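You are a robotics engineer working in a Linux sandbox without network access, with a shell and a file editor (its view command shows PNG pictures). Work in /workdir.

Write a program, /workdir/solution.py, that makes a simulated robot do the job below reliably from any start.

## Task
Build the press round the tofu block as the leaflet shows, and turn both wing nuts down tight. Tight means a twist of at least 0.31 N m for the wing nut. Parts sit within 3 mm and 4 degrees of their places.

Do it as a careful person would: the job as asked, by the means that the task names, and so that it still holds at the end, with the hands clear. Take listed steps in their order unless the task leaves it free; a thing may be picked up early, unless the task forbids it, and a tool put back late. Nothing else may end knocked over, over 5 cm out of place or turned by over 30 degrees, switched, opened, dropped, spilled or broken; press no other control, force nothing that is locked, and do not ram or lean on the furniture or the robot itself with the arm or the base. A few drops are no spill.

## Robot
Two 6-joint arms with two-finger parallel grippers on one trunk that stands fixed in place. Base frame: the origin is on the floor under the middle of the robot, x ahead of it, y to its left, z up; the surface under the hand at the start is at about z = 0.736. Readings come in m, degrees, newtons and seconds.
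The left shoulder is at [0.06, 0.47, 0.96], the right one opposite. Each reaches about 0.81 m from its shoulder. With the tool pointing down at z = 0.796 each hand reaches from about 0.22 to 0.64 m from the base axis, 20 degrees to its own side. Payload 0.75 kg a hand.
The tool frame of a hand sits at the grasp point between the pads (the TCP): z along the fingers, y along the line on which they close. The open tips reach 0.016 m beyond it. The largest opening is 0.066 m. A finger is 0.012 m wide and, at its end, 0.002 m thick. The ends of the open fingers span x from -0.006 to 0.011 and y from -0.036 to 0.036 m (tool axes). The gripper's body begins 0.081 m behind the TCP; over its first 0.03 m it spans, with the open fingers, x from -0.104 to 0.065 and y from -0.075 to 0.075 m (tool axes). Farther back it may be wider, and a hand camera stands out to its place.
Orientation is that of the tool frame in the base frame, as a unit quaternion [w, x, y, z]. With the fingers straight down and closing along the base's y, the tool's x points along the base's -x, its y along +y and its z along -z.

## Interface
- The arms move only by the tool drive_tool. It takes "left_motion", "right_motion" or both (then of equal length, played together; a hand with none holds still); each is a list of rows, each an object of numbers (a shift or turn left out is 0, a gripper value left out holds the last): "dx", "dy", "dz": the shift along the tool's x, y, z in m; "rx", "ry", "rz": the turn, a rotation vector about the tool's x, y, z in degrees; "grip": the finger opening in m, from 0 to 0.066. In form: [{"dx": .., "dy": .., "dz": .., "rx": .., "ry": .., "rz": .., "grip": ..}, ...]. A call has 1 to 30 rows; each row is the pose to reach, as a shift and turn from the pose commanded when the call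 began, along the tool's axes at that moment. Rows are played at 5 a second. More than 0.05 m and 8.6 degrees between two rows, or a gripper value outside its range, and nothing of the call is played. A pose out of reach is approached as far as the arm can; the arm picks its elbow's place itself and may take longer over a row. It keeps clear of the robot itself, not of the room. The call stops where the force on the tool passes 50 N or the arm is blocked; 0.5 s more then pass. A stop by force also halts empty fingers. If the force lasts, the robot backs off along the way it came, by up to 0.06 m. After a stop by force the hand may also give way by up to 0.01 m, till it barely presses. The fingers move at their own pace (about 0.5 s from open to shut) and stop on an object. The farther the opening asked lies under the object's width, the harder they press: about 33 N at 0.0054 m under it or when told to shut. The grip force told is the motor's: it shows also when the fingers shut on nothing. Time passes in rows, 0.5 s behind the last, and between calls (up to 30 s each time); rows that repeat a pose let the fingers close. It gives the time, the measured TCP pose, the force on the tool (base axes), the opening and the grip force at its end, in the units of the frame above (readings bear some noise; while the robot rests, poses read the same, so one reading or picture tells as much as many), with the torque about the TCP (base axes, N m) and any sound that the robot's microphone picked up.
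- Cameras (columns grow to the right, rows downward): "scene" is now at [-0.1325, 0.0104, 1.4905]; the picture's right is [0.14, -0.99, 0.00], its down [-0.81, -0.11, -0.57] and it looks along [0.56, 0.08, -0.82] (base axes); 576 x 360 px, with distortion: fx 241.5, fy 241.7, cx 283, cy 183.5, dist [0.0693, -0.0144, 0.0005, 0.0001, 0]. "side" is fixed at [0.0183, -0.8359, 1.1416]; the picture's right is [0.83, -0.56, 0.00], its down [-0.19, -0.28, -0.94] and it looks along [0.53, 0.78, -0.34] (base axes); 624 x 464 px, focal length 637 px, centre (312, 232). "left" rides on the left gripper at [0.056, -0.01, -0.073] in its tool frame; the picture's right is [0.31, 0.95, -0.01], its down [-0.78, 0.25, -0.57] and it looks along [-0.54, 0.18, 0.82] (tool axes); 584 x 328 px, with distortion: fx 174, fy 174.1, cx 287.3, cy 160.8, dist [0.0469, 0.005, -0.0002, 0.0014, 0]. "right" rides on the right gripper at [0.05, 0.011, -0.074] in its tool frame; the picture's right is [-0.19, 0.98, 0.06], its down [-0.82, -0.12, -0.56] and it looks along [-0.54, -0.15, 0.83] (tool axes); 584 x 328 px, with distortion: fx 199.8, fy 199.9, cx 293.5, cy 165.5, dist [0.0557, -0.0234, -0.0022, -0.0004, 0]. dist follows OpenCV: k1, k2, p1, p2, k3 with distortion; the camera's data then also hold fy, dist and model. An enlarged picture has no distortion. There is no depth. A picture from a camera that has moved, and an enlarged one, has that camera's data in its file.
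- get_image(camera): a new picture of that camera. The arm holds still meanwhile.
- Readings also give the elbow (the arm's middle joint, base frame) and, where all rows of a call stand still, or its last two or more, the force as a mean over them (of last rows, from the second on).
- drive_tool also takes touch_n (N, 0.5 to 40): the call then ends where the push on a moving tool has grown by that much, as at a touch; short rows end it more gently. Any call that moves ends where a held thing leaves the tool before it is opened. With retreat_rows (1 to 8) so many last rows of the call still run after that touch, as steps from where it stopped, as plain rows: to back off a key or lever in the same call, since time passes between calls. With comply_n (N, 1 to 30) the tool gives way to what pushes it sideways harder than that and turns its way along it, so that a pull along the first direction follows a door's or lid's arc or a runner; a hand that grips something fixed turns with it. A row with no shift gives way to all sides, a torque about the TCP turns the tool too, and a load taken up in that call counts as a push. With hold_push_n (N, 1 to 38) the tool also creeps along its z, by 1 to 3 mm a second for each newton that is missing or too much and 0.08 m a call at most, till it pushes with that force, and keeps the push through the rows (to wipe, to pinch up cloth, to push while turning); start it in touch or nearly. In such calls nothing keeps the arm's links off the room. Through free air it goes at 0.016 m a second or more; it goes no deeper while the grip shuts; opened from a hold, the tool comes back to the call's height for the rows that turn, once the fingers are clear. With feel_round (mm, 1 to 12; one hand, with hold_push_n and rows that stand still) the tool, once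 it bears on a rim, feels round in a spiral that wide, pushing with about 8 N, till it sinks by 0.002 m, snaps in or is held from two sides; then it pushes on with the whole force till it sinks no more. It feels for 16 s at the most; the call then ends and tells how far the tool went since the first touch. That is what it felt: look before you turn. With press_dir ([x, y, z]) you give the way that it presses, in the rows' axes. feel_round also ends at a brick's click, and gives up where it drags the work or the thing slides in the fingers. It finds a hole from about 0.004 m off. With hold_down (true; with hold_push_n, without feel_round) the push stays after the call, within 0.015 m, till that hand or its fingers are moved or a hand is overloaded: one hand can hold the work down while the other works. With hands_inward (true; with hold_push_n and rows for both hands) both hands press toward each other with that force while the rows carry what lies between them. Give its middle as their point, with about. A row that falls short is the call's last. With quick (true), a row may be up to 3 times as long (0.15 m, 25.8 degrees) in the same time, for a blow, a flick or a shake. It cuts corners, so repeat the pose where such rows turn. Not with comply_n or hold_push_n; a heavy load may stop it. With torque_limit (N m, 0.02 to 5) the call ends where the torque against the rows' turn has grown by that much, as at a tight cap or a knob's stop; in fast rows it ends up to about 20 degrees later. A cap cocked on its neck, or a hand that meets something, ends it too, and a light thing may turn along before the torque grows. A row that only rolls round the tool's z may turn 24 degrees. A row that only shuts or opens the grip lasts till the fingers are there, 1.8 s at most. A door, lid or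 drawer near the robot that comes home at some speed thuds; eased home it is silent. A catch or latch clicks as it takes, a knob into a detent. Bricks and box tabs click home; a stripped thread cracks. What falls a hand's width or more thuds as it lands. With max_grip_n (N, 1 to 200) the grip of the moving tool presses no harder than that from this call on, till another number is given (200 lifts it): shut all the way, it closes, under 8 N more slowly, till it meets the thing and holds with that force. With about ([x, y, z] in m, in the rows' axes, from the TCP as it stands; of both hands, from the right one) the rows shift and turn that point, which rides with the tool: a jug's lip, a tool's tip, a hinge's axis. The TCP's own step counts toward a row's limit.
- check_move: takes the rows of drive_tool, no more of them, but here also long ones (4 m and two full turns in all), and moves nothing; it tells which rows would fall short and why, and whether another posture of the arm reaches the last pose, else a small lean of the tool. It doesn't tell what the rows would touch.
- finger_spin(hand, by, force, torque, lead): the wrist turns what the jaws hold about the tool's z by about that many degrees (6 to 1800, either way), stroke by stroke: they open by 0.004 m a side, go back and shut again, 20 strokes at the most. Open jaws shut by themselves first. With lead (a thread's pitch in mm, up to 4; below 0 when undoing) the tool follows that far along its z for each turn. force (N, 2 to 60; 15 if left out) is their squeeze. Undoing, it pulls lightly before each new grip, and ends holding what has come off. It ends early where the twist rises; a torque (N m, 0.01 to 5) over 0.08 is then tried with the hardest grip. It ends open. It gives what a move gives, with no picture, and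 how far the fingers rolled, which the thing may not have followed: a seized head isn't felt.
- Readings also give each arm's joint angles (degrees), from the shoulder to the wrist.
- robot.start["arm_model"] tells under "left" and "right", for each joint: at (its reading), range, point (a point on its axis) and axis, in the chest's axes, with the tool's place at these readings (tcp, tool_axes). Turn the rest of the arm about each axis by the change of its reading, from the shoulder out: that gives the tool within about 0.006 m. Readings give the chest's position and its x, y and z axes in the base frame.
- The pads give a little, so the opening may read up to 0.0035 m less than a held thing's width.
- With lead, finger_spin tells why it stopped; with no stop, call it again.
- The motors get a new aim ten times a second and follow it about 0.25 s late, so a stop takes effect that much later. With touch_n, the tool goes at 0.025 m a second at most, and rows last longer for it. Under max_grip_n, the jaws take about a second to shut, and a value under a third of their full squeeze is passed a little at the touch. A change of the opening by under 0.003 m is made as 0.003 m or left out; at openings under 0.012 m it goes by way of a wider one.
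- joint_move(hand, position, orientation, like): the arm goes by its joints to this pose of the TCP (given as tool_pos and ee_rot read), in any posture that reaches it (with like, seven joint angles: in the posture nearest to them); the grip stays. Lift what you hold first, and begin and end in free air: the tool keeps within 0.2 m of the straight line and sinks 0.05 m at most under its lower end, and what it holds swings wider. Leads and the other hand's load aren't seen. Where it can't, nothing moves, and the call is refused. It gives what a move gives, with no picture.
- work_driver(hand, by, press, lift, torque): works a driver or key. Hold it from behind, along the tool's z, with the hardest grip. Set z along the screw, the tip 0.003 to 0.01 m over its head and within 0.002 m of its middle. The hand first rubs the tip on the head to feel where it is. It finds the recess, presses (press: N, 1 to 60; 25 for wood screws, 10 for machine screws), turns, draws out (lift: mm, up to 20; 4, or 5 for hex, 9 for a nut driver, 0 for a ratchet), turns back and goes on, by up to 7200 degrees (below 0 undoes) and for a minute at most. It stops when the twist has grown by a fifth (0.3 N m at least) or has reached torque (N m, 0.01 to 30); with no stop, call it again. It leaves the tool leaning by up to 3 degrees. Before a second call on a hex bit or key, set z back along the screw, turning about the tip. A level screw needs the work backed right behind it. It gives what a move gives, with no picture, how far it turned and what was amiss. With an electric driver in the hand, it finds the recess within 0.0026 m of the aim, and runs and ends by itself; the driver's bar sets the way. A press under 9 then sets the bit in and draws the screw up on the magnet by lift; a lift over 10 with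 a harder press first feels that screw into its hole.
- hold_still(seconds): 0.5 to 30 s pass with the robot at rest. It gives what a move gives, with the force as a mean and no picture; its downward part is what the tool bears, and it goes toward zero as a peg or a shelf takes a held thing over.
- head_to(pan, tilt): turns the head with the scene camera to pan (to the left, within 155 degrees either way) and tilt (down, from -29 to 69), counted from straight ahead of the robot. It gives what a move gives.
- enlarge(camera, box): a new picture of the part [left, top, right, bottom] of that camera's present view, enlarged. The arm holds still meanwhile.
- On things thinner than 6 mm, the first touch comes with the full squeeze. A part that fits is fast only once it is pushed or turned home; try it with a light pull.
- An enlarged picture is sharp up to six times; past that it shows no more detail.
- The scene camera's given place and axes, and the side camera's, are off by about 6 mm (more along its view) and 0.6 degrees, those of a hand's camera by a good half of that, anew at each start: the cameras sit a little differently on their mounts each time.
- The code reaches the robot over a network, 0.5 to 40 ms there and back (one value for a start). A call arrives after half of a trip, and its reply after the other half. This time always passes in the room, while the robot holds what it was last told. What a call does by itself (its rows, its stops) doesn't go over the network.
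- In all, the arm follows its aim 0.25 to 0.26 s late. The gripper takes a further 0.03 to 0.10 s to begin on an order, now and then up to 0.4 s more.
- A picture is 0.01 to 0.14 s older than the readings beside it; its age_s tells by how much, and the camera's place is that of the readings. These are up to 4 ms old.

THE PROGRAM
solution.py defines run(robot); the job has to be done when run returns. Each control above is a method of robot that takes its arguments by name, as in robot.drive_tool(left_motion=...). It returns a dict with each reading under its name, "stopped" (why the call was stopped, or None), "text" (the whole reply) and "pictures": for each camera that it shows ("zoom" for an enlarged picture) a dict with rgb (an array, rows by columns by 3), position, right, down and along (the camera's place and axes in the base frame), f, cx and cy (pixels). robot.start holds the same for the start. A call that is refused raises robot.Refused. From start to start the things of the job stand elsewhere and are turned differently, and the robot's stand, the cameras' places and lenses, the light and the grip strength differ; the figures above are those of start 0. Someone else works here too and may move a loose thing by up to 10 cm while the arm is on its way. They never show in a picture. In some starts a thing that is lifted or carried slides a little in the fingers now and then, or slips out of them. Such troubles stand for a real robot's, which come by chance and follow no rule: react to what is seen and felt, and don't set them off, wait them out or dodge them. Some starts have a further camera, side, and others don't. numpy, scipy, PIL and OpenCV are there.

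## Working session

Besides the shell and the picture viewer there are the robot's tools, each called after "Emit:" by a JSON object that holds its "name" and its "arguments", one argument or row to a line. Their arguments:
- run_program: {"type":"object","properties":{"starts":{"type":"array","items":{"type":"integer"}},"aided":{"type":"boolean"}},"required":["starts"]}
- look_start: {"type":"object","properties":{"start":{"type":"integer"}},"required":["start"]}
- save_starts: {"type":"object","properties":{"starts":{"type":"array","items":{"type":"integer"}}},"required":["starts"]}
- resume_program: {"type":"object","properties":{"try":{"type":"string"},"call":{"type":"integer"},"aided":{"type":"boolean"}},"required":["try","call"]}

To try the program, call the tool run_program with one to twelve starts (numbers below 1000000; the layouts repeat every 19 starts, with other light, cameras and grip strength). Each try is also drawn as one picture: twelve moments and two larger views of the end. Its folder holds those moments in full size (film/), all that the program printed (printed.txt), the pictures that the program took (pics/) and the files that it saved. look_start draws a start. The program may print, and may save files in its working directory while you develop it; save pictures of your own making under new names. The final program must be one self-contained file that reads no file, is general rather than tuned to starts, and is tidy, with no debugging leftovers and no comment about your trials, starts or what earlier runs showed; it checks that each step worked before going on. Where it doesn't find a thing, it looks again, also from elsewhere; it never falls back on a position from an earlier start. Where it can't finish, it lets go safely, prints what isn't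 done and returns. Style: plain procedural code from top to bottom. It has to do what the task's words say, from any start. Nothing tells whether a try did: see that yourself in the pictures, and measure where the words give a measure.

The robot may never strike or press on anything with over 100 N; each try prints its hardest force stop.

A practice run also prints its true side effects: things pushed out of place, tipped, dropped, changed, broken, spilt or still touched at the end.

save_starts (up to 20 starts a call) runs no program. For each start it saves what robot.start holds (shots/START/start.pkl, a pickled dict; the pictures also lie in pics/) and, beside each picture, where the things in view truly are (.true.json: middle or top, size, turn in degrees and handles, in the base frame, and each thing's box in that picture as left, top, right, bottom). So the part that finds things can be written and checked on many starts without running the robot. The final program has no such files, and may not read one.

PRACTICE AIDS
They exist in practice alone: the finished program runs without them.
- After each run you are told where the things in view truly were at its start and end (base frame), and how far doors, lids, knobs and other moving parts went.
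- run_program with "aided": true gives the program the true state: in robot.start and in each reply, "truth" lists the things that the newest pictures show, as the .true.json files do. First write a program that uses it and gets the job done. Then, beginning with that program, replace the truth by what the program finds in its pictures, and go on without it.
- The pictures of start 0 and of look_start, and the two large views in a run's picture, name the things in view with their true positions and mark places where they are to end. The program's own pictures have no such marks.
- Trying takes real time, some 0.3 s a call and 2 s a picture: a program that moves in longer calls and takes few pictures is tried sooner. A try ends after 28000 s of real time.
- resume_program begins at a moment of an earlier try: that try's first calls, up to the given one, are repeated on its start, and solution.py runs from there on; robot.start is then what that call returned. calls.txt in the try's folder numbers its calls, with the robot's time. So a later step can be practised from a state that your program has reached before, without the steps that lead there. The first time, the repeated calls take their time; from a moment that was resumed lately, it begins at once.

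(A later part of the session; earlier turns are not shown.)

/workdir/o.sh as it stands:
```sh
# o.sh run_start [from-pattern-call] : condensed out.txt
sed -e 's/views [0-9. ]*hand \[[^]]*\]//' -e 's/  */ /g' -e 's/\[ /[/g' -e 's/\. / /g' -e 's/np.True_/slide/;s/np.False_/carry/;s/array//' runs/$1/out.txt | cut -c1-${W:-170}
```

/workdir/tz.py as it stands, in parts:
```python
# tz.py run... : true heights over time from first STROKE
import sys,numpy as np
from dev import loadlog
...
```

Emit:
{"name": "run_program", "arguments": {
  "starts": [19,20,21,22,24,27,38,39,40,43,45,46],
  "aided": true
}}

```text
start 19: the program ran to its end; ended at 1902 s after 1291 calls; force stops 0; side effects: none; picture: runs/028_start19/film.png
truly, at the start (base frame, m): press base middle [0.459, -0.061, 0.808], turned -88.0 degrees; tofu block middle [0.627, -0.06, 0.761], turned 99.0 degrees; narrow side board middle [0.411, 0.181, 0.747], turned -97.0 degrees; narrow side board middle [0.48, 0.213, 0.747], turned -110.0 degrees; wide end board middle [0.433, -0.247, 0.757], turned 7.0 degrees; wide end board middle [0.39, -0.29, 0.757], turned -25.0 degrees; wide side board middle [0.57, 0.168, 0.757], turned -94.0 degrees; wide side board middle [0.616, 0.169, 0.757], turned -90.0 degrees; narrow end board middle [0.426, -0.342, 0.747], turned 5.0 degrees; narrow end board middle [0.474, -0.399, 0.747], turned -6.0 degrees; pressing plate middle [0.624, -0.236, 0.754], turned -63.0 degrees; cross bar middle [0.69, 0.232, 0.746], turned -107.0 degrees; press collar middle [0.517, 0.362, 0.742], turned -59.0 degrees; press collar middle [0.544, 0.313, 0.742], turned -84.0 degrees; wing nut middle [0.487, -0.465, 0.747], turned -88.0 degrees; wing nut middle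 [0.627, -0.422, 0.747], turned -55.0 degrees
truly, at the end (base frame, m): press base middle [0.348, -0.024, 0.808], turned -110.0 degrees; tofu block middle [0.347, -0.022, 0.784], turned 70.0 degrees; narrow side board middle [0.411, 0.181, 0.747], turned -97.0 degrees; narrow side board middle [0.48, 0.213, 0.747], turned -110.0 degrees; wide end board middle [0.433, -0.247, 0.757], turned 7.0 degrees; wide end board middle [0.39, -0.29, 0.757], turned -25.0 degrees; wide side board middle [0.57, 0.168, 0.757], turned -94.0 degrees; wide side board middle [0.616, 0.169, 0.757], turned -90.0 degrees; narrow end board middle [0.426, -0.342, 0.747], turned 5.0 degrees; narrow end board middle [0.474, -0.399, 0.747], turned -6.0 degrees; pressing plate middle [0.346, -0.022, 0.822], turned -110.0 degrees; cross bar middle [0.347, -0.022, 0.849], turned -110.0 degrees; press collar middle [0.311, -0.123, 0.863], turned -170.0 degrees; press collar middle [0.384, 0.076, 0.863], turned -159.0 degrees; wing nut middle [0.312, -0.124, 0.879], turned -26.0 degrees; wing nut middle [0.384, 0.076, 0.879], turned 61.0 degrees
   TRUE yaw -108.0 t 1.4 p !(-1.3 -2.5 -0.0 0) b 1.4 c 0.5 c 0.9 n 1.1 n 0.2
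built 7 next None real 1930 troubles 3
EXC Failed('a nut is not seen on its rod')

start 20: the program ran to its end; ended at 472 s after 261 calls; force stops 0; side effects: none; picture: runs/028_start20/film.png
truly, at the start (base frame, m): press base middle [0.482, -0.063, 0.823], turned -101.0 degrees; tofu block middle [0.67, -0.082, 0.774], turned 102.0 degrees; narrow side board middle [0.451, 0.187, 0.759], turned -87.0 degrees; narrow side board middle [0.527, 0.252, 0.759], turned -100.0 degrees; wide end board middle [0.526, -0.24, 0.77], turned 2.0 degrees; wide end board middle [0.466, -0.296, 0.77], turned -13.0 degrees; wide side board middle [0.583, 0.189, 0.77], turned -97.0 degrees; wide side board middle [0.638, 0.149, 0.77], turned -90.0 degrees; narrow end board middle [0.516, -0.34, 0.759], turned 10.0 degrees; narrow end board middle [0.614, -0.387, 0.759], turned -6.0 degrees; pressing plate middle [0.646, -0.292, 0.766], turned -105.0 degrees; cross bar middle [0.721, 0.155, 0.758], turned -95.0 degrees; press collar middle [0.642, 0.281, 0.753], turned -95.0 degrees; press collar middle [0.728, 0.327, 0.753], turned -49.0 degrees; wing nut middle [0.702, -0.362, 0.759], turned -64.0 degrees; wing nut middle [0.614, -0.439, 0.759], turned -96.0 degrees
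truly, at the end (base frame, m): press base middle [0.347, -0.039, 0.823], turned -90.0 degrees; tofu block middle [0.347, -0.038, 0.798], turned 90.0 degrees; narrow side board middle [0.451, 0.187, 0.759], turned -87.0 degrees; narrow side board middle [0.527, 0.252, 0.759], turned -100.0 degrees; wide end board middle [0.526, -0.24, 0.77], turned 2.0 degrees; wide end board middle [0.466, -0.296, 0.77], turned -13.0 degrees; wide side board middle [0.583, 0.189, 0.77], turned -97.0 degrees; wide side board middle [0.638, 0.149, 0.77], turned -90.0 degrees; narrow end board middle [0.516, -0.34, 0.759], turned 10.0 degrees; narrow end board middle [0.614, -0.387, 0.759], turned -6.0 degrees; pressing plate middle [0.348, -0.037, 0.838], turned -91.0 degrees; cross bar middle [0.347, -0.08, 0.889], turned -91.0 degrees; press collar middle [0.642, 0.281, 0.753], turned -95.0 degrees; press collar middle [0.731, 0.333, 0.753], turned -51.0 degrees; wing nut middle [0.702, -0.362, 0.759], turned -64.0 degrees; wing nut middle [0.614, -0.439, 0.759], turned -96.0 degrees
   TRUE yaw -90.0 t 1.0 p 2.2 b !(41.0 0.0 -11.9 -1)
built 2 next build_in real 611 troubles 6

start 21: the program ran to its end; ended at 1733 s after 1150 calls; force stops 0; side effects: the hand isn't clear of tp bar; picture: runs/028_start21/film.png
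truly, at the start (base frame, m): press base middle [0.456, -0.023, 0.799], turned -90.0 degrees; tofu block middle [0.61, -0.089, 0.756], turned 83.0 degrees; narrow side board middle [0.397, 0.241, 0.743], turned -80.0 degrees; narrow side board middle [0.499, 0.255, 0.743], turned -100.0 degrees; wide end board middle [0.379, -0.238, 0.752], turned -19.0 degrees; wide end board middle [0.491, -0.262, 0.752], turned 12.0 degrees; wide side board middle [0.57, 0.228, 0.752], turned -77.0 degrees; wide side board middle [0.633, 0.193, 0.752], turned -93.0 degrees; narrow end board middle [0.497, -0.348, 0.743], turned -9.0 degrees; narrow end board middle [0.37, -0.39, 0.743], turned 21.0 degrees; pressing plate middle [0.618, -0.271, 0.749], turned -92.0 degrees; cross bar middle [0.667, 0.14, 0.742], turned -96.0 degrees; press collar middle [0.486, 0.398, 0.738], turned -73.0 degrees; press collar middle [0.675, 0.36, 0.738], turned -86.0 degrees; wing nut middle [0.47, -0.447, 0.743], turned -65.0 degrees; wing nut middle [0.753, -0.348, 0.743], turned -31.0 degrees
truly, at the end (base frame, m): press base middle [0.35, -0.02, 0.799], turned -96.0 degrees; tofu block middle [0.35, -0.02, 0.777], turned 85.0 degrees; narrow side board middle [0.397, 0.241, 0.743], turned -80.0 degrees; narrow side board middle [0.499, 0.255, 0.743], turned -100.0 degrees; wide end board middle [0.379, -0.238, 0.752], turned -19.0 degrees; wide end board middle [0.491, -0.262, 0.752], turned 12.0 degrees; wide side board middle [0.57, 0.228, 0.752], turned -77.0 degrees; wide side board middle [0.613, 0.19, 0.752], turned -73.0 degrees; narrow end board middle [0.497, -0.348, 0.743], turned -9.0 degrees; narrow end board middle [0.37, -0.39, 0.743], turned 21.0 degrees; pressing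 plate middle [0.348, -0.021, 0.813], turned -95.0 degrees; cross bar middle [0.348, -0.021, 0.838], turned -96.0 degrees; press collar middle [0.359, 0.078, 0.851], turned -122.0 degrees; press collar middle [0.339, -0.119, 0.851], turned -94.0 degrees; wing nut middle [0.34, -0.119, 0.866], turned -16.0 degrees; wing nut middle [0.36, 0.078, 0.865], turned -145.0 degrees
   TRUE yaw -97.0 t 1.0 p 2.3 b 2.2 c 1.3 c 1.1 n 1.0 n 0.4
built 7 next None real 1759 troubles 1

start 22: the program ran to its end; ended at 1873 s after 1248 calls; force stops 0; side effects: the hand isn't clear of tp collar; picture: runs/028_start22/film.png
truly, at the start (base frame, m): press base middle [0.497, 0.027, 0.818], turned -94.0 degrees; tofu block middle [0.661, 0.044, 0.772], turned -98.0 degrees; narrow side board middle [0.38, 0.29, 0.758], turned -133.0 degrees; narrow side board middle [0.496, 0.26, 0.758], turned -65.0 degrees; wide end board middle [0.472, -0.18, 0.768], turned 16.0 degrees; wide end board middle [0.542, -0.22, 0.768], turned 3.0 degrees; wide side board middle [0.551, 0.288, 0.768], turned -78.0 degrees; wide side board middle [0.599, 0.251, 0.768], turned -86.0 degrees; narrow end board middle [0.521, -0.27, 0.758], turned 18.0 degrees; narrow end board middle [0.445, -0.324, 0.758], turned -7.0 degrees; pressing plate middle [0.708, -0.196, 0.765], turned -101.0 degrees; cross bar middle [0.687, 0.328, 0.757], turned -98.0 degrees; press collar middle [0.531, 0.491, 0.753], turned -78.0 degrees; press collar middle [0.447, 0.453, 0.753], turned -108.0 degrees; wing nut middle [0.562, -0.353, 0.758], turned -30.0 degrees; wing nut middle [0.69, -0.345, 0.758], turned -39.0 degrees
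truly, at the end (base frame, m): press base middle [0.35, -0.021, 0.818], turned -102.0 degrees; tofu block middle [0.352, -0.021, 0.795], turned -102.0 degrees; narrow side board middle [0.38, 0.29, 0.758], turned -133.0 degrees; narrow side board middle [0.496, 0.26, 0.758], turned -65.0 degrees; wide end board middle [0.472, -0.18, 0.768], turned 16.0 degrees; wide end board middle [0.542, -0.22, 0.768], turned 3.0 degrees; wide side board middle [0.551, 0.288, 0.768], turned -78.0 degrees; wide side board middle [0.599, 0.251, 0.768], turned -86.0 degrees; narrow end board middle [0.521, -0.27, 0.758], turned 18.0 degrees; narrow end board middle [0.445, -0.324, 0.758], turned -7.0 degrees; pressing plate middle [0.354, -0.026, 0.833], turned -102.0 degrees; cross bar middle [0.351, -0.023, 0.859], turned -102.0 degrees; press collar middle [0.328, -0.125, 0.874], turned 84.0 degrees; press collar middle [0.372, 0.082, 0.874], turned -176.0 degrees; wing nut middle [0.328, -0.125, 0.889], turned -100.0 degrees; wing nut middle [0.372, 0.082, 0.889], turned -174.0 degrees
   TRUE yaw -92.0 t 2.1 p !(2.8 5.1 -0.8 0) b !(0.9 2.0 -0.7 0) c 0.5 c 1.5 n 0.6 n 0.6
built 7 next None real 1806 troubles 0

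start 24: the program ran to its end; ended at 1669 s after 1122 calls; force stops 0; side effects: none; picture: runs/028_start24/film.png
truly, at the start (base frame, m): press base middle [0.457, -0.027, 0.807], turned -102.0 degrees; tofu block middle [0.629, -0.054, 0.761], turned 79.0 degrees; narrow side board middle [0.449, 0.251, 0.748], turned -90.0 degrees; narrow side board middle [0.5, 0.235, 0.748], turned -97.0 degrees; wide end board middle [0.418, -0.238, 0.758], turned 8.0 degrees; wide end board middle [0.562, -0.21, 0.758], turned 35.0 degrees; wide side board middle [0.564, 0.235, 0.758], turned -93.0 degrees; wide side board middle [0.617, 0.264, 0.758], turned -96.0 degrees; narrow end board middle [0.62, -0.274, 0.748], turned 52.0 degrees; narrow end board middle [0.435, -0.309, 0.748], turned -41.0 degrees; pressing plate middle [0.719, -0.206, 0.755], turned -66.0 degrees; cross bar middle [0.676, 0.197, 0.747], turned -92.0 degrees; press collar middle [0.629, 0.376, 0.742], turned -103.0 degrees; press collar middle [0.526, 0.378, 0.742], turned -56.0 degrees; wing nut middle [0.55, -0.43, 0.748], turned -32.0 degrees; wing nut middle [0.763, -0.367, 0.748], turned -60.0 degrees
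truly, at the end (base frame, m): press base middle [0.344, -0.023, 0.807], turned -98.0 degrees; tofu block middle [0.345, -0.023, 0.784], turned 82.0 degrees; narrow side board middle [0.449, 0.251, 0.748], turned -90.0 degrees; narrow side board middle [0.5, 0.235, 0.748], turned -97.0 degrees; wide end board middle [0.418, -0.238, 0.758], turned 8.0 degrees; wide end board middle [0.562, -0.21, 0.758], turned 35.0 degrees; wide side board middle [0.564, 0.235, 0.758], turned -93.0 degrees; wide side board middle [0.617, 0.264, 0.758], turned -96.0 degrees; narrow end board middle [0.606, -0.283, 0.748], turned 65.0 degrees; narrow end board middle [0.435, -0.309, 0.748], turned -41.0 degrees; pressing plate middle [0.343, -0.022, 0.821], turned -98.0 degrees; cross bar middle [0.343, -0.022, 0.848], turned -98.0 degrees; press collar middle [0.33, -0.126, 0.862], turned -112.0 degrees; press collar middle [0.357, 0.081, 0.862], turned -71.0 degrees; wing nut middle [0.33, -0.127, 0.877], turned -13.0 degrees; wing nut middle [0.358, 0.08, 0.877], turned 65.0 degrees
   TRUE yaw -92.0 t 1.2 p 1.4 b 1.4 c 1.0 c 1.0 n 1.3 n 0.7
built 7 next None real 1646 troubles 0

start 27: the program ran to its end; ended at 1753 s after 1139 calls; force stops 0; side effects: the hand isn't clear of tp nut; picture: runs/028_start27/film.png
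truly, at the start (base frame, m): press base middle [0.545, -0.009, 0.8], turned -105.0 degrees; tofu block middle [0.671, -0.09, 0.755], turned -92.0 degrees; narrow side board middle [0.426, 0.132, 0.741], turned -86.0 degrees; narrow side board middle [0.527, 0.234, 0.741], turned -97.0 degrees; wide end board middle [0.505, -0.188, 0.751], turned 21.0 degrees; wide end board middle [0.496, -0.27, 0.751], turned 41.0 degrees; wide side board middle [0.581, 0.231, 0.751], turned -101.0 degrees; wide side board middle [0.636, 0.224, 0.751], turned -90.0 degrees; narrow end board middle [0.509, -0.355, 0.741], turned -15.0 degrees; narrow end board middle [0.551, -0.439, 0.741], turned -6.0 degrees; pressing plate middle [0.676, -0.277, 0.748], turned -48.0 degrees; cross bar middle [0.702, 0.211, 0.74], turned -84.0 degrees; press collar middle [0.571, 0.357, 0.736], turned -44.0 degrees; press collar middle [0.524, 0.392, 0.736], turned -72.0 degrees; wing nut middle [0.727, -0.431, 0.741], turned -76.0 degrees; wing nut middle [0.655, -0.441, 0.741], turned -82.0 degrees
truly, at the end (base frame, m): press base middle [0.351, -0.02, 0.8], turned -99.0 degrees; tofu block middle [0.351, -0.019, 0.777], turned -99.0 degrees; narrow side board middle [0.321, 0.202, 0.741], turned -104.0 degrees; narrow side board middle [0.527, 0.234, 0.741], turned -97.0 degrees; wide end board middle [0.505, -0.188, 0.751], turned 21.0 degrees; wide end board middle [0.496, -0.27, 0.751], turned 41.0 degrees; wide side board middle [0.581, 0.231, 0.751], turned -101.0 degrees; wide side board middle [0.636, 0.224, 0.751], turned -90.0 degrees; narrow end board middle [0.509, -0.355, 0.741], turned -15.0 degrees; narrow end board middle [0.551, -0.439, 0.741], turned -6.0 degrees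; pressing plate middle [0.349, -0.019, 0.814], turned 81.0 degrees; cross bar middle [0.351, -0.02, 0.84], turned 81.0 degrees; press collar middle [0.367, 0.082, 0.854], turned 6.0 degrees; press collar middle [0.334, -0.122, 0.854], turned -30.0 degrees; wing nut middle [0.367, 0.082, 0.869], turned -133.0 degrees; wing nut middle [0.334, -0.121, 0.869], turned 134.0 degrees
   TRUE yaw -101.0 t 1.4 p 1.4 b 0.2 c 0.4 c 1.2 n 1.7 n 0.4
built 7 next None real 1627 troubles 2

start 38: the program ran to its end; ended at 2238 s after 1435 calls; force stops 0; side effects: none; picture: runs/028_start38/film.png
truly, at the start (base frame, m): press base middle [0.459, -0.061, 0.808], turned -88.0 degrees; tofu block middle [0.627, -0.06, 0.761], turned 99.0 degrees; narrow side board middle [0.411, 0.181, 0.747], turned -97.0 degrees; narrow side board middle [0.48, 0.214, 0.747], turned -110.0 degrees; wide end board middle [0.433, -0.247, 0.757], turned 7.0 degrees; wide end board middle [0.39, -0.29, 0.757], turned -25.0 degrees; wide side board middle [0.57, 0.168, 0.757], turned -94.0 degrees; wide side board middle [0.616, 0.169, 0.757], turned -90.0 degrees; narrow end board middle [0.426, -0.342, 0.747], turned 5.0 degrees; narrow end board middle [0.474, -0.399, 0.747], turned -6.0 degrees; pressing plate middle [0.624, -0.236, 0.754], turned -63.0 degrees; cross bar middle [0.69, 0.232, 0.746], turned -107.0 degrees; press collar middle [0.517, 0.362, 0.742], turned -59.0 degrees; press collar middle [0.544, 0.313, 0.742], turned -84.0 degrees; wing nut middle [0.487, -0.465, 0.747], turned -88.0 degrees; wing nut middle [0.627, -0.422, 0.747], turned -55.0 degrees
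truly, at the end (base frame, m): press base middle [0.356, -0.042, 0.808], turned -92.0 degrees; tofu block middle [0.356, -0.042, 0.784], turned 88.0 degrees; narrow side board middle [0.32, -0.04, 0.769], turned -92.0 degrees; narrow side board middle [0.392, -0.042, 0.769], turned -92.0 degrees; wide end board middle [0.354, -0.11, 0.78], turned -2.0 degrees; wide end board middle [0.358, 0.028, 0.78], turned 179.0 degrees; wide side board middle [0.32, -0.04, 0.8], turned -92.0 degrees; wide side board middle [0.392, -0.042, 0.8], turned -92.0 degrees; narrow end board middle [0.354, -0.11, 0.811], turned -2.0 degrees; narrow end board middle [0.358, 0.028, 0.811], turned 178.0 degrees; pressing plate middle [0.355, -0.04, 0.822], turned -92.0 degrees; cross bar middle [0.355, -0.04, 0.849], turned -92.0 degrees; press collar middle [0.351, -0.148, 0.863], turned 16.0 degrees; press collar middle [0.359, 0.065, 0.863], turned -150.0 degrees; wing nut middle [0.352, -0.148, 0.879], turned -90.0 degrees; wing nut middle [0.36, 0.064, 0.879], turned -7.0 degrees
   TRUE yaw -90.0 t 1.0 ns 0.4 ns 1.1 we 1.1 we 0.4 ws 0.8 ws 1.2 ne 1.0 ne 0.2 p 1.0 b 1.0 c 1.1 c 0.5 n 1.0 n 0.2
built 15 next None real 2278 troubles 1

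start 39: the program ran to its end; ended at 2282 s after 1472 calls; force stops 0; side effects: none; picture: runs/028_start39/film.png
truly, at the start (base frame, m): press base middle [0.482, -0.063, 0.823], turned -101.0 degrees; tofu block middle [0.67, -0.082, 0.774], turned 102.0 degrees; narrow side board middle [0.451, 0.187, 0.759], turned -87.0 degrees; narrow side board middle [0.527, 0.252, 0.759], turned -100.0 degrees; wide end board middle [0.526, -0.24, 0.77], turned 2.0 degrees; wide end board middle [0.466, -0.296, 0.77], turned -13.0 degrees; wide side board middle [0.583, 0.189, 0.77], turned -97.0 degrees; wide side board middle [0.638, 0.149, 0.77], turned -90.0 degrees; narrow end board middle [0.516, -0.34, 0.759], turned 10.0 degrees; narrow end board middle [0.614, -0.387, 0.759], turned -6.0 degrees; pressing plate middle [0.646, -0.292, 0.766], turned -105.0 degrees; cross bar middle [0.721, 0.155, 0.758], turned -95.0 degrees; press collar middle [0.642, 0.281, 0.753], turned -95.0 degrees; press collar middle [0.728, 0.327, 0.753], turned -49.0 degrees; wing nut middle [0.702, -0.362, 0.759], turned -64.0 degrees; wing nut middle [0.614, -0.439, 0.759], turned -96.0 degrees
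truly, at the end (base frame, m): press base middle [0.341, -0.032, 0.823], turned -90.0 degrees; tofu block middle [0.342, -0.033, 0.797], turned 90.0 degrees; narrow side board middle [0.379, -0.033, 0.783], turned -90.0 degrees; narrow side board middle [0.303, -0.033, 0.783], turned -90.0 degrees; wide end board middle [0.341, -0.105, 0.793], turned 180.0 degrees; wide end board middle [0.342, 0.04, 0.793], turned 180.0 degrees; wide side board middle [0.38, -0.033, 0.815], turned -90.0 degrees; wide side board middle [0.303, -0.033, 0.815], turned -90.0 degrees; narrow end board middle [0.341, -0.106, 0.826], turned 0.0 degrees; narrow end board middle [0.342, 0.04, 0.826], turned 0.0 degrees; pressing plate middle [0.343, -0.034, 0.836], turned -90.0 degrees; cross bar middle [0.343, -0.033, 0.864], turned -90.0 degrees; press collar middle [0.341, 0.079, 0.879], turned -54.0 degrees; press collar middle [0.342, -0.144, 0.879], turned -117.0 degrees; wing nut middle [0.341, 0.079, 0.895], turned 88.0 degrees; wing nut middle [0.341, -0.144, 0.895], turned -11.0 degrees
   TRUE yaw -90.0 t 1.5 ns 0.3 ns 0.9 we 0.5 we 1.2 ws 1.2 ws 0.4 ne 0.6 ne 1.2 p !(1.0 2.0 -2.3 0) b !(1.0 2.0 -2.1 0) c !(0.3 0.0 -2.6 0) c !(-0.3 1.0 -2.6 -0) n !(-0.7 0.0 -2.4 -0) n !(-0.3 0.0 -2.4 0)
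built 15 next None real 2518 troubles 1

start 40: the program ran to its end; ended at 2231 s after 1476 calls; force stops 0; side effects: none; picture: runs/028_start40/film.png
truly, at the start (base frame, m): press base middle [0.456, -0.023, 0.799], turned -90.0 degrees; tofu block middle [0.61, -0.089, 0.756], turned 83.0 degrees; narrow side board middle [0.397, 0.241, 0.743], turned -80.0 degrees; narrow side board middle [0.499, 0.255, 0.743], turned -100.0 degrees; wide end board middle [0.379, -0.238, 0.752], turned -19.0 degrees; wide end board middle [0.491, -0.262, 0.752], turned 12.0 degrees; wide side board middle [0.57, 0.228, 0.752], turned -77.0 degrees; wide side board middle [0.633, 0.193, 0.752], turned -93.0 degrees; narrow end board middle [0.497, -0.348, 0.743], turned -9.0 degrees; narrow end board middle [0.37, -0.39, 0.743], turned 21.0 degrees; pressing plate middle [0.618, -0.271, 0.749], turned -92.0 degrees; cross bar middle [0.667, 0.14, 0.742], turned -96.0 degrees; press collar middle [0.486, 0.398, 0.738], turned -73.0 degrees; press collar middle [0.675, 0.36, 0.738], turned -86.0 degrees; wing nut middle [0.47, -0.447, 0.743], turned -65.0 degrees; wing nut middle [0.753, -0.348, 0.743], turned -31.0 degrees
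truly, at the end (base frame, m): press base middle [0.343, -0.005, 0.799], turned -113.0 degrees; tofu block middle [0.339, -0.005, 0.777], turned 67.0 degrees; narrow side board middle [0.373, -0.02, 0.764], turned -113.0 degrees; narrow side board middle [0.311, 0.007, 0.764], turned -113.0 degrees; wide end board middle [0.367, 0.053, 0.773], turned 157.0 degrees; wide end board middle [0.317, -0.066, 0.773], turned -23.0 degrees; wide side board middle [0.311, 0.007, 0.793], turned -113.0 degrees; wide side board middle [0.373, -0.02, 0.793], turned -113.0 degrees; narrow end board middle [0.367, 0.053, 0.802], turned -23.0 degrees; narrow end board middle [0.317, -0.066, 0.802], turned -23.0 degrees; pressing plate middle [0.342, -0.006, 0.813], turned -113.0 degrees; cross bar middle [0.342, -0.004, 0.838], turned -113.0 degrees; press collar middle [0.381, 0.086, 0.851], turned -12.0 degrees; press collar middle [0.304, -0.096, 0.851], turned 172.0 degrees; wing nut middle [0.304, -0.097, 0.866], turned -162.0 degrees; wing nut middle [0.382, 0.086, 0.866], turned -84.0 degrees
   TRUE yaw -108.0 t !(1.2 -3.8 0.0 0) ns 0.6 ns 1.1 we 0.3 we 1.4 ws 1.1 ws 1.9 ne 1.0 ne 1.4 p 1.1 b 2.2 c 0.6 c 0.6 n 0.4 n 0.4
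built 15 next None real 2473 troubles 2

start 43: the program ran to its end; ended at 2260 s after 1423 calls; force stops 0; side effects: none; picture: runs/028_start43/film.png
truly, at the start (base frame, m): press base middle [0.457, -0.027, 0.807], turned -102.0 degrees; tofu block middle [0.629, -0.054, 0.761], turned 79.0 degrees; narrow side board middle [0.449, 0.251, 0.748], turned -90.0 degrees; narrow side board middle [0.5, 0.235, 0.748], turned -97.0 degrees; wide end board middle [0.418, -0.238, 0.758], turned 8.0 degrees; wide end board middle [0.562, -0.21, 0.758], turned 35.0 degrees; wide side board middle [0.564, 0.235, 0.758], turned -93.0 degrees; wide side board middle [0.617, 0.264, 0.758], turned -96.0 degrees; narrow end board middle [0.62, -0.274, 0.748], turned 52.0 degrees; narrow end board middle [0.435, -0.309, 0.748], turned -41.0 degrees; pressing plate middle [0.719, -0.206, 0.755], turned -66.0 degrees; cross bar middle [0.676, 0.197, 0.747], turned -92.0 degrees; press collar middle [0.629, 0.376, 0.742], turned -103.0 degrees; press collar middle [0.526, 0.378, 0.742], turned -56.0 degrees; wing nut middle [0.55, -0.43, 0.748], turned -32.0 degrees; wing nut middle [0.763, -0.367, 0.748], turned -60.0 degrees
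truly, at the end (base frame, m): press base middle [0.353, -0.024, 0.807], turned -93.0 degrees; tofu block middle [0.353, -0.024, 0.784], turned 87.0 degrees; narrow side board middle [0.388, -0.026, 0.77], turned -93.0 degrees; narrow side board middle [0.318, -0.022, 0.77], turned -93.0 degrees; wide end board middle [0.357, 0.043, 0.78], turned -3.0 degrees; wide end board middle [0.349, -0.092, 0.78], turned 177.0 degrees; wide side board middle [0.317, -0.022, 0.8], turned 87.0 degrees; wide side board middle [0.388, -0.026, 0.8], turned -93.0 degrees; narrow end board middle [0.349, -0.091, 0.81], turned 177.0 degrees; narrow end board middle [0.357, 0.044, 0.81], turned -3.0 degrees; pressing plate middle [0.354, -0.023, 0.821], turned -93.0 degrees; cross bar middle [0.352, -0.024, 0.848], turned -93.0 degrees; press collar middle [0.346, -0.128, 0.862], turned 164.0 degrees; press collar middle [0.358, 0.08, 0.862], turned -65.0 degrees; wing nut middle [0.347, -0.129, 0.877], turned 131.0 degrees; wing nut middle [0.359, 0.08, 0.877], turned -151.0 degrees
   TRUE yaw -93.0 t 1.2 ns 0.8 ns 0.8 we 0.9 we 1.1 ws 0.8 ws 1.1 ne 0.9 ne 0.6 p 1.4 b 1.0 c 1.3 c 1.2 n 0.8 n 0.7
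built 15 next None real 2368 troubles 0

start 45: the program ran to its end; ended at 2230 s after 1487 calls; force stops 0; side effects: none; picture: runs/028_start45/film.png
truly, at the start (base frame, m): press base middle [0.473, -0.073, 0.821], turned -100.0 degrees; tofu block middle [0.612, -0.112, 0.774], turned 95.0 degrees; narrow side board middle [0.437, 0.186, 0.76], turned -99.0 degrees; narrow side board middle [0.495, 0.2, 0.76], turned -97.0 degrees; wide end board middle [0.421, -0.241, 0.77], turned 6.0 degrees; wide end board middle [0.402, -0.306, 0.77], turned 1.0 degrees; wide side board middle [0.592, 0.159, 0.77], turned -87.0 degrees; wide side board middle [0.641, 0.218, 0.77], turned -103.0 degrees; narrow end board middle [0.526, -0.349, 0.76], turned -6.0 degrees; narrow end board middle [0.473, -0.385, 0.76], turned -18.0 degrees; pressing plate middle [0.634, -0.302, 0.767], turned -76.0 degrees; cross bar middle [0.701, 0.199, 0.759], turned -99.0 degrees; press collar middle [0.472, 0.353, 0.755], turned -101.0 degrees; press collar middle [0.57, 0.356, 0.755], turned -139.0 degrees; wing nut middle [0.587, -0.478, 0.76], turned -12.0 degrees; wing nut middle [0.644, -0.466, 0.76], turned -103.0 degrees
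truly, at the end (base frame, m): press base middle [0.355, -0.031, 0.821], turned -92.0 degrees; tofu block middle [0.354, -0.031, 0.797], turned 89.0 degrees; narrow side board middle [0.319, -0.031, 0.782], turned 89.0 degrees; narrow side board middle [0.391, -0.033, 0.782], turned -91.0 degrees; wide end board middle [0.357, 0.037, 0.793], turned -2.0 degrees; wide end board middle [0.353, -0.101, 0.793], turned 178.0 degrees; wide side board middle [0.391, -0.033, 0.814], turned -91.0 degrees; wide side board middle [0.319, -0.031, 0.814], turned -91.0 degrees; narrow end board middle [0.356, 0.037, 0.824], turned -2.0 degrees; narrow end board middle [0.354, -0.101, 0.824], turned -2.0 degrees; pressing plate middle [0.354, -0.032, 0.835], turned -91.0 degrees; cross bar middle [0.356, -0.033, 0.862], turned -92.0 degrees; press collar middle [0.359, 0.075, 0.876], turned -10.0 degrees; press collar middle [0.352, -0.138, 0.876], turned -124.0 degrees; wing nut middle [0.352, -0.138, 0.892], turned 171.0 degrees; wing nut middle [0.358, 0.075, 0.892], turned -74.0 degrees
   TRUE yaw -92.0 t 1.0 ns 1.3 ns 0.8 we 1.9 we 1.6 ws 0.9 ws 1.4 ne 2.1 ne 1.8 p 1.6 b 1.5 c 0.9 c 0.9 n 1.0 n 1.0
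built 15 next None real 2375 troubles 0

start 46: the program ran to its end; ended at 2576 s after 1670 calls; force stops 0; side effects: none; picture: runs/028_start46/film.png
truly, at the start (base frame, m): press base middle [0.545, -0.009, 0.8], turned -105.0 degrees; tofu block middle [0.671, -0.09, 0.755], turned -92.0 degrees; narrow side board middle [0.426, 0.132, 0.741], turned -86.0 degrees; narrow side board middle [0.527, 0.234, 0.741], turned -97.0 degrees; wide end board middle [0.505, -0.188, 0.751], turned 21.0 degrees; wide end board middle [0.496, -0.27, 0.751], turned 41.0 degrees; wide side board middle [0.581, 0.231, 0.751], turned -101.0 degrees; wide side board middle [0.636, 0.224, 0.751], turned -90.0 degrees; narrow end board middle [0.509, -0.355, 0.741], turned -15.0 degrees; narrow end board middle [0.551, -0.439, 0.741], turned -6.0 degrees; pressing plate middle [0.676, -0.277, 0.748], turned -48.0 degrees; cross bar middle [0.702, 0.211, 0.74], turned -84.0 degrees; press collar middle [0.571, 0.357, 0.736], turned -44.0 degrees; press collar middle [0.524, 0.392, 0.736], turned -72.0 degrees; wing nut middle [0.727, -0.431, 0.741], turned -76.0 degrees; wing nut middle [0.655, -0.441, 0.741], turned -82.0 degrees
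truly, at the end (base frame, m): press base middle [0.347, -0.019, 0.8], turned -96.0 degrees; tofu block middle [0.348, -0.019, 0.777], turned -96.0 degrees; narrow side board middle [0.382, -0.023, 0.763], turned -96.0 degrees; narrow side board middle [0.312, -0.016, 0.763], turned -96.0 degrees; wide end board middle [0.354, 0.048, 0.773], turned -6.0 degrees; wide end board middle [0.341, -0.086, 0.773], turned 174.0 degrees; wide side board middle [0.383, -0.023, 0.793], turned -96.0 degrees; wide side board middle [0.312, -0.015, 0.793], turned -96.0 degrees; narrow end board middle [0.341, -0.086, 0.803], turned -6.0 degrees; narrow end board middle [0.354, 0.047, 0.803], turned 174.0 degrees; pressing plate middle [0.346, -0.019, 0.814], turned 84.0 degrees; cross bar middle [0.347, -0.02, 0.84], turned -96.0 degrees; press collar middle [0.336, -0.121, 0.854], turned 9.0 degrees; press collar middle [0.359, 0.084, 0.854], turned -27.0 degrees; wing nut middle [0.359, 0.084, 0.869], turned -19.0 degrees; wing nut middle [0.336, -0.121, 0.869], turned -16.0 degrees
   TRUE yaw -96.0 t 0.0 ns 0.4 ns 1.4 we 1.2 we 0.4 ws 0.4 ws 0.7 ne 0.4 ne 1.2 p 1.0 b 1.4 c 0.6 c 0.9 n 1.0 n 0.6
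built 15 next None real 2549 troubles 5
```

```bash
cd /workdir; cat > nl.sh <<'E'
W=2000 ./o.sh $1 | sed -n '/STROKE/,$p' | grep -E "STROKE|WIND|Trouble|TRUE|PUSHED|AGAIN" | sed -e 's/ STROKE//' -e 's/TRUE yaw \([-0-9.]*\) t \(!([^)]*)\|[0-9.]*\).* p \(!([^)]*)\|[0-9.]*\).*/TRUE \1 t \2 p \3/' | uniq | awk '/^ t[0-9]/{ if($2+0<1.3) printf "%s |", $0; next} /WIND/{printf " [%s %s @%s..%s n%d]",substr($2,1,1),$3,$4,$NF,NF-4; next} /PUSHED/{printf " %s+%s=%s;",substr($2,1,1),$3,$4; next} {print ""; print}'
E
for s in 38 39 40 43 45 46; do echo "== $s"; sh nl.sh 028_start$s | grep . | cut -c1-700 | head -12; done
```

```text
== 38
 t1818 1.26* 0.87 | t1840 0.50 0.99* | t1866 0.68* 0.36* | t1892 -0.05* -0.50 | [r t1940 @0.4..1.0:0.89 n6] r+1=1; t1943 -0.28 0.15* | [l t1982 @0.2..0.7:0.62 n5] l+1=1; [r t2014 @-0.8..-0.9:0.91 n1] r+0=2; [l t2043 @1.0..1.7:0.64 n5] l+2=2;
 TRUE -90.0 t 1.0 p 1.0
AGAIN
 [r t2199 @0.4..0.7:0.61 n4] r+1=2; [l t2228 @0.4..2.0:0.65 n7] l+2=2;
 TRUE -92.0 t 0.2 p 2.2
== 39
 t1793 0.88* 1.12* | t1809 0.23* 0.37* | t1832 -0.42* -0.39* | t1862 -1.10* -1.11* | t1885 -1.83* -1.80* | [r t1930 @1.8..2.8:0.57 n6] r+3=1; l+60=0; t1978 -1.49 -1.89* | [l t2029 @3.4..3.5:0.70 n4] l+4=1; [r t2060 @1.0..1.2:0.59 n4] r+1=2; [l t2085 @0.7..1.0:0.64 n5] l+1=2;
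 TRUE -90.0 t 1.5 p !(1.0 2.0 -2.3 0)
AGAIN
 [r t2250 @1.5..1.7:0.58 n4] r+2=2; [l t2272 @1.3..1.4:0.69 n4] l+1=2;
 TRUE -90.0 t 1.8 p !(2.0 2.0 -2.3 0)
== 40
 t1602 1.08* 1.04* | t1634 0.41* 0.58* | t1654 -0.21 0.17* | l+60=0; t1717 0.14* -0.49 | [r t1773 @-0.4..1.5:0.66 n8] r+2=1; t1776 -0.21 0.16* | [l -1.1 @-0.8:0.05..soft n10] [l t1832 @3.2..4.1:0.60 n6] l+4=1; [r -1.4 @-1.4:0.05..soft n10] [r 4.0 @4.0:0.06..soft n10] [r t1890 @9.5..10.6:0.64 n6] r+11=1;
Trouble: a nut is not seen on its rod.
 [r t1975 @0.8..1.5:0.63 n5] r+2=2; [l -0.5 @-0.5:0.03..soft n10] [l t2016 @4.6..5.1:0.62 n5] l+5=2;
 TRUE -108.0 t !(1.2 -3.8 0.0 0) p 1.1
AGAIN
 [r -2.1 @-2.2:0.05..soft n10] [r t2196 @-0.1..0.4:0.82 n5] r+0=2; [l t2221 @-0.8..-0.8:0.73 n3] l+0=2;
 TRUE -113.0 t !(1.6 -3.7 0.0 0) p 1.5
== 43
 t1760 1.16* 1.16* | t1780 0.53* 0.57* | t1805 -0.04* -0.06* | t1838 -0.64* -0.66* | r+60=0; [l t1941 @2.5..2.7:0.61 n4] l+3=1; t1944 -1.00* -0.80 | [r t2000 @-0.3..0.0:0.65 n4] r+0=1; [r t2025 @-0.0..0.3:0.63 n4] r+0=2; [l t2055 @0.2..0.4:0.60 n5] l+0=2;
 TRUE -93.0 t 1.2 p 1.4
AGAIN
 [r t2215 @0.2..0.7:0.64 n5] r+1=2; [l t2251 @0.1..0.5:0.67 n5] l+0=2;
 TRUE -93.0 t 0.7 p 1.4
== 45
 t1753 0.83* 0.58* | t1775 0.15* -0.01* | t1810 -0.48* -0.77* | t1832 -1.17* -1.28* | [r t1883 @3.2..3.4:0.58 n3] r+3=1; l+59=0; t1933 -0.91 -1.43* | [l t1976 @-0.1..0.0:0.57 n4] l+0=1; [r t2005 @0.6..1.6:0.64 n5] r+2=2; [l t2032 @0.6..1.0:0.62 n5] l+1=2;
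 TRUE -92.0 t 1.0 p 1.6
AGAIN
 [r t2195 @0.7..1.5:0.64 n5] r+2=2; [l t2219 @0.7..0.8:0.70 n5] l+1=2;
 TRUE -92.0 t 1.0 p 1.6
== 46
 t2119 1.24* 1.51* | t2134 0.46* 0.75* | [r -0.0 @-0.0:0.03..soft n10] [r 9.8 @9.8:0.09..soft n10] [r 13.8 @13.8:0.27..soft n10] [r t2239 @21.4..22.8:0.57 n6] r+23=1; [l -1.6 @-1.6:0.04..soft n10] [l t2288 @16.1..16.7:0.60 n5] l+17=1; [r -0.3 @-0.3:-0.02..soft n10] [r t2333 @5.1..7.6:0.57 n9] r+8=2; [l -0.3 @-0.3:0.02..soft n10] [l t2370 @3.6..4.2:0.59 n5] l+4=2;
 TRUE -96.0 t 0.0 p 1.0
AGAIN
 [r t2537 @0.1..2.8:0.90 n10] r+3=2; [l t2567 @-0.6..0.2:0.75 n6] l+0=2;
 TRUE -96.0 t 1.0 p 1.0
```

```bash
cd /workdir && for s in 21 27 22 24; do grep -h PROBE runs/028_start$s/out.txt | cut -c1-900; done; grep -h "sound\|heard" runs/028_*/out.txt | cut -c1-150 | head; for d in runs/028*; do echo -n "${d#runs/028_start}: "; grep -h Trouble $d/out.txt | sed 's/Trouble: //; s/; the commanded.*//' | tr '\n' ' '; echo; done
```

```text
PROBE right -1 -10.2:0.05 -9.9:0.07 -9.3:0.02 -8.7:0.07 -8.1:0.05 -7.7:0.10 -7.1:0.04 -6.7:0.06 -6.1:0.06 -5.9:0.07 -5.5:0.14 -5.0:0.10 -4.6:0.15 -3.8:0.12 -3.4:0.14 -3.1:0.10 -2.5:0.12 -2.1:0.15 -1.7:0.12 -1.6:0.49 -1.2:0.62 -1.0:0.55 -0.6:0.54 -0.4:0.63 0.1:0.70 0.4:0.74 1.1:0.71 1.2:0.76 1.7:0.88 2.1:0.88 2.8:0.64 3.2:0.84 3.4:0.74 4.2:0.67 4.6:0.80 5.0:0.85 5.5:0.76 5.7:0.83 6.4:1.01 6.7:0.87 7.1:0.92 7.6:0.97 8.0:1.00 8.5:1.02 8.9:0.87 9.5:0.98 9.8:1.02 10.2:1.06 10.7:1.11 11.2:1.16 11.6:0.96 12.1:1.13 12.5:1.13 13.0:1.14 13.5:1.13 14.0:1.11 14.5:1.13 14.9:1.11 15.4:1.09 15.9:1.21
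PROBE right -1 -9.0:0.13 -8.5:0.06 -7.9:0.09 -7.9:0.07 -6.9:0.09 -6.4:0.07 -6.0:0.05 -5.3:0.06 -5.2:0.02 -4.7:0.07 -3.8:0.05 -3.5:0.06 -3.1:0.11 -2.3:0.10 -1.9:0.10 -1.5:0.10 -1.1:0.08 -0.3:0.12 -0.1:0.09 0.2:0.30 0.4:0.40 0.8:0.55 1.1:0.46 1.3:0.52 1.6:0.64 2.2:0.59 2.6:0.62 3.0:0.59 3.5:0.74 4.0:0.69 4.5:0.79 5.0:0.74 5.4:0.58 5.9:0.74 6.4:0.80 6.8:0.63 7.2:0.79 7.6:0.73 8.0:0.78 8.6:0.71 9.2:0.65 9.6:0.77 10.0:0.81 10.5:0.75 11.2:0.73 12.0:0.65 12.3:0.63 12.8:0.80 13.1:0.54 13.5:0.78 14.0:0.83 14.4:0.75 14.9:0.76 15.4:0.71 16.0:0.92 16.5:0.67 16.9:0.67 17.4:0.94 17.9:0.68 18.3:0.91
PROBE right 1 -9.3:0.05 -9.0:0.02 -8.9:0.07 -8.3:0.08 -7.5:0.04 -7.3:0.12 -6.6:0.09 -6.0:0.07 -5.8:0.07 -4.9:0.05 -4.5:0.05 -4.3:0.06 -3.9:0.09 -3.2:0.09 -2.3:0.07 -2.2:0.10 -1.6:0.03 -1.1:0.13 -0.5:0.10 -0.4:0.07 -0.0:0.12 0.5:0.26 0.5:0.61 0.6:0.63 0.9:0.79 1.0:1.02 1.1:1.30 1.7:1.13 1.8:1.32 2.3:1.31 2.5:1.56 2.8:1.70 3.1:1.54 3.3:1.48 3.8:1.68 4.0:1.90 5.1:1.45 5.2:1.50 5.3:1.72 5.4:1.97 5.8:2.06 5.8:2.19 6.0:2.37 7.1:1.85 7.3:2.11 7.6:2.16 7.8:2.26 8.6:2.01 8.8:2.17 9.0:2.36 9.1:2.37 9.2:2.60 10.4:2.17 10.4:2.22 10.6:2.41 10.7:2.70 11.7:2.42 11.8:2.59 11.9:2.63 12.1:2.84 12.8:2.74 13.8:2.47 13.9:2.47 14.4:2.60 14.3:2.62 14.4:2.84 14.6:3.05
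PROBE right 1 -9.6:0.05 -9.2:0.07 -8.6:0.03 -8.2:0.05 -7.6:0.04 -7.1:0.10 -6.4:0.04 -6.1:0.08 -5.5:0.06 -5.1:0.07 -4.8:0.05 -4.4:0.07 -3.7:0.05 -3.0:0.08 -2.7:0.07 -2.2:0.09 -1.9:0.08 -1.3:0.07 -0.9:0.09 -0.1:0.12 -0.6:0.75 -0.6:0.80 -0.6:0.96 -0.4:1.16 -0.1:1.29 0.1:1.33 0.9:1.20 1.0:1.29 1.4:1.39 1.6:1.37 2.4:1.28 2.5:1.29 2.8:1.43 3.2:1.68 3.5:1.54 3.9:1.66 4.3:1.77 4.9:1.61 5.3:1.72 5.7:1.71 6.1:1.80 6.7:1.82 7.1:1.90 7.6:1.89 8.1:1.88 8.9:1.72 9.3:1.69 9.6:1.69 10.1:1.85 10.6:1.90 11.1:1.84 11.5:1.90 12.0:1.87 12.5:1.85 12.9:1.87 13.4:1.83 13.8:1.85 14.4:1.93 15.1:1.67 15.5:1.76 15.9:1.82 16.3:1.81 16.8:1.84 17.2:1.78 17.7:1.96 18.2:1.97 18.6:1.83 19.4:1.88 19.7:1.79 20.3:1.91 20.7:1.96 21.1:1.78 22.0:1.65 22.3:1.67 22.6:1.67 23.2:1.85 23.5:1.76 24.0:1.86 24.4:1.93 24.9:1.90
19: stopped in row 1 (left hand): the held thing left the tool the collar does not go into its place. a nut is not seen on its rod. 
20: the bar is not in its place. no hand can take the bar where it is. no hand can take the bar where it is. no hand can take the bar where it is. no hand can take the bar where it is. no hand can take the bar where it is. 
21: the nut is not seen in the fingers. 
22: 
24: 
27: the narrow side is not where it was. the nut has shifted. 
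38: the narrow end does not sit down in its place. 
39: the nut is not where it was. 
40: the nut is not where it was. a nut is not seen on its rod. 
43: 
45: 
46: the narrow end does not sit down in its place. the collar is not seen in the fingers. the collar is not seen in the fingers. the collar is not seen in the fingers. the collar is not seen in the fingers. 
```

```bash
cd /workdir && sed -i 's/if key!=last or r\[.time.\]-tl>60:/if (key!=last or r["time"]-tl>15) and r["time"]>float(os.environ.get("T",0)):/; s/^import sys,/import os,sys,/' tz.py; export PYTHONPATH=$PYTHONPATH:/workdir; T=1500 python tz.py 028_start40 | cut -c1-120 | head -30; T=2090 python tz.py 028_start46 | cut -c1-120 | head -16; T=1500 python tz.py 028_start21 028_start27 | cut -c1-120 | head -20
```

```text
028_start40
  934 t1505 (25, 64) (64, 96) (96, 114) 126 125 tofu (1, -5) plate (1, 0) yaw -92.0 [273, 95]
  956 t1531 (25, 64) (64, 96) (96, 114) 125 125 tofu (1, -5) plate (1, 0) yaw -92.0 [93, 95]
  971 t1547 (25, 64) (64, 96) (96, 114) 125 125 tofu (1, -4) plate (1, 0) yaw -92.0 [93, 276]
  992 t1569 (25, 64) (64, 96) (96, 114) 124 125 tofu (2, -4) plate (1, 0) yaw -92.0 [272, 276]
  1022 t1602 (25, 64) (64, 96) (96, 114) 124 124 tofu (2, -4) plate (1, 0) yaw -92.0 [92, 96]
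  1045 t1634 (25, 64) (64, 96) (96, 114) 123 124 tofu (1, -4) plate (1, 0) yaw -93.0 [274, 277]
  1060 t1654 (25, 63) (63, 96) (96, 113) 123 123 tofu (1, -4) plate (1, 0) yaw -93.0 [94, 97]
  1080 t1674 (25, 63) (63, 96) (96, 113) 123 123 tofu (2, -4) plate (1, 0) yaw -93.0 [89, 97]
  1099 t1717 (25, 63) (63, 96) (95, 113) 122 123 tofu (1, -4) plate (0, 0) yaw -93.0 [28, 97]
  1121 t1748 (25, 63) (63, 96) (96, 113) 123 123 tofu (2, -5) plate (1, -1) yaw -94.0 [28, 310]
  1147 t1776 (25, 63) (63, 96) (96, 113) 123 123 tofu (1, -4) plate (1, -1) yaw -94.0 [28, 310]
  1166 t1794 (25, 63) (63, 96) (96, 113) 123 123 tofu (1, -4) plate (1, 0) yaw -94.0 [28, 310]
  1209 t1837 (25, 63) (63, 96) (96, 113) 123 123 tofu (1, -4) plate (1, 0) yaw -97.0 [28, 310]
  1264 t1894 (25, 63) (63, 96) (96, 113) 123 123 tofu (1, -4) plate (1, 0) yaw -102.0 [28, 310]
  1282 t1915 (25, 63) (63, 96) (96, 113) 123 123 tofu (1, -4) plate (1, 0) yaw -102.0 [28, 310]
  1309 t1942 (25, 63) (63, 96) (96, 113) 123 123 tofu (1, -4) plate (1, 0) yaw -102.0 [28, 310]
  1336 t1979 (25, 63) (63, 96) (96, 113) 123 123 tofu (1, -5) plate (0, -1) yaw -102.0 [28, 310]
  1377 t2022 (25, 63) (63, 96) (96, 113) 123 123 tofu (1, -4) plate (0, -1) yaw -108.0 [28, 310]
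  1388 t2039 (25, 63) (63, 96) (96, 113) 123 123 tofu (1, -4) plate (0, -1) yaw -108.0 [28, 310]
  1394 t2131 (25, 63) (63, 96) (96, 113) 123 123 tofu (1, -4) plate (0, -1) yaw -108.0 [28, 310]
  1402 t2147 (25, 63) (63, 96) (96, 113) 123 123 tofu (1, -4) plate (0, -1) yaw -108.0 [28, 310]
  1446 t2202 (25, 63) (63, 96) (96, 113) 123 123 tofu (1, -4) plate (0, 0) yaw -111.0 [29, 312]
  1468 t2225 (25, 63) (63, 96) (96, 113) 123 123 tofu (2, -4) plate (1, -1) yaw -113.0 [29, 311]
028_start46
  1319 t2095 (26, 66) (66, 100) (100, 118) 130 130 tofu (0, 1) plate (1, 0) yaw -92.0 [269, 276]
  1342 t2119 (26, 66) (66, 100) (100, 118) 129 129 tofu (0, 0) plate (0, -1) yaw -92.0 [88, 96]
  1357 t2134 (26, 66) (66, 100) (100, 118) 129 129 tofu (1, 1) plate (1, 0) yaw -93.0 [270, 278]
  1383 t2169 (26, 66) (66, 100) (100, 118) 128 128 tofu (0, 1) plate (0, 0) yaw -94.0 [101, 109]
  1455 t2245 (26, 66) (66, 100) (100, 118) 128 128 tofu (0, 0) plate (0, -1) yaw -95.0 [101, 89]
  1495 t2291 (26, 66) (66, 100) (100, 118) 128 128 tofu (0, 0) plate (1, -1) yaw -95.0 [83, 89]
  1540 t2338 (26, 66) (66, 100) (100, 118) 128 128 tofu (0, 0) plate (0, -1) yaw -96.0 [84, 84]
  1578 t2373 (26, 66) (66, 100) (100, 118) 128 128 tofu (0, 0) plate (0, -1) yaw -96.0 [78, 84]
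  1589 t2390 (26, 66) (66, 100) (100, 118) 128 128 tofu (0, 0) plate (0, -1) yaw -96.0 [78, 84]
  1595 t2481 (26, 66) (66, 100) (100, 118) 128 128 tofu (0, 0) plate (0, -1) yaw -96.0 [78, 84]
  1607 t2503 (26, 66) (66, 100) (100, 118) 128 128 tofu (0, 0) plate (0, -1) yaw -96.0 [78, 84]
  1636 t2542 (26, 66) (66, 100) (100, 118) 128 128 tofu (0, 1) plate (0, -1) yaw -96.0 [78, 80]
  1662 t2571 (26, 66) (66, 100) (100, 118) 128 128 tofu (0, 1) plate (0, -1) yaw -96.0 [77, 80]
028_start21
  988 t1574 (25, 63) (63, 96) (96, 113) 123 123 tofu (-1, 0) plate (1, -2) yaw -97.0 [310, 69]
  998 t1593 (25, 63) (63, 96) (96, 113) 123 123 tofu (-1, 0) plate (1, -2) yaw -97.0 [310, 69]
  1024 t1625 (25, 63) (63, 96) (96, 113) 123 123 tofu (0, 0) plate (1, -1) yaw -98.0 [310, 69]
  1049 t1650 (25, 63) (63, 96) (96, 113) 123 123 tofu (0, 0) plate (1, -2) yaw -98.0 [310, 69]
  1067 t1667 (25, 63) (63, 96) (96, 113) 123 123 tofu (0, 0) plate (1, -2) yaw -98.0 [310, 69]
028_start27
  961 t1575 (26, 66) (66, 100) (100, 118) 128 128 tofu (-1, 1) plate (-1, -1) yaw -101.0 [326, 217]
  977 t1600 (26, 66) (66, 100) (100, 118) 128 128 tofu (-1, 1) plate (-1, -1) yaw -101.0 [326, 217]
  1009 t1640 (26, 66) (66, 100) (100, 118) 128 128 tofu (-1, 0) plate (-1, -2) yaw -101.0 [326, 217]
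  1033 t1664 (26, 66) (66, 100) (100, 118) 128 128 tofu (0, 1) plate (-1, -2) yaw -101.0 [325, 217]
  1057 t1687 (26, 66) (66, 100) (100, 118) 128 128 tofu (0, 1) plate (-1, -2) yaw -101.0 [325, 217]
```

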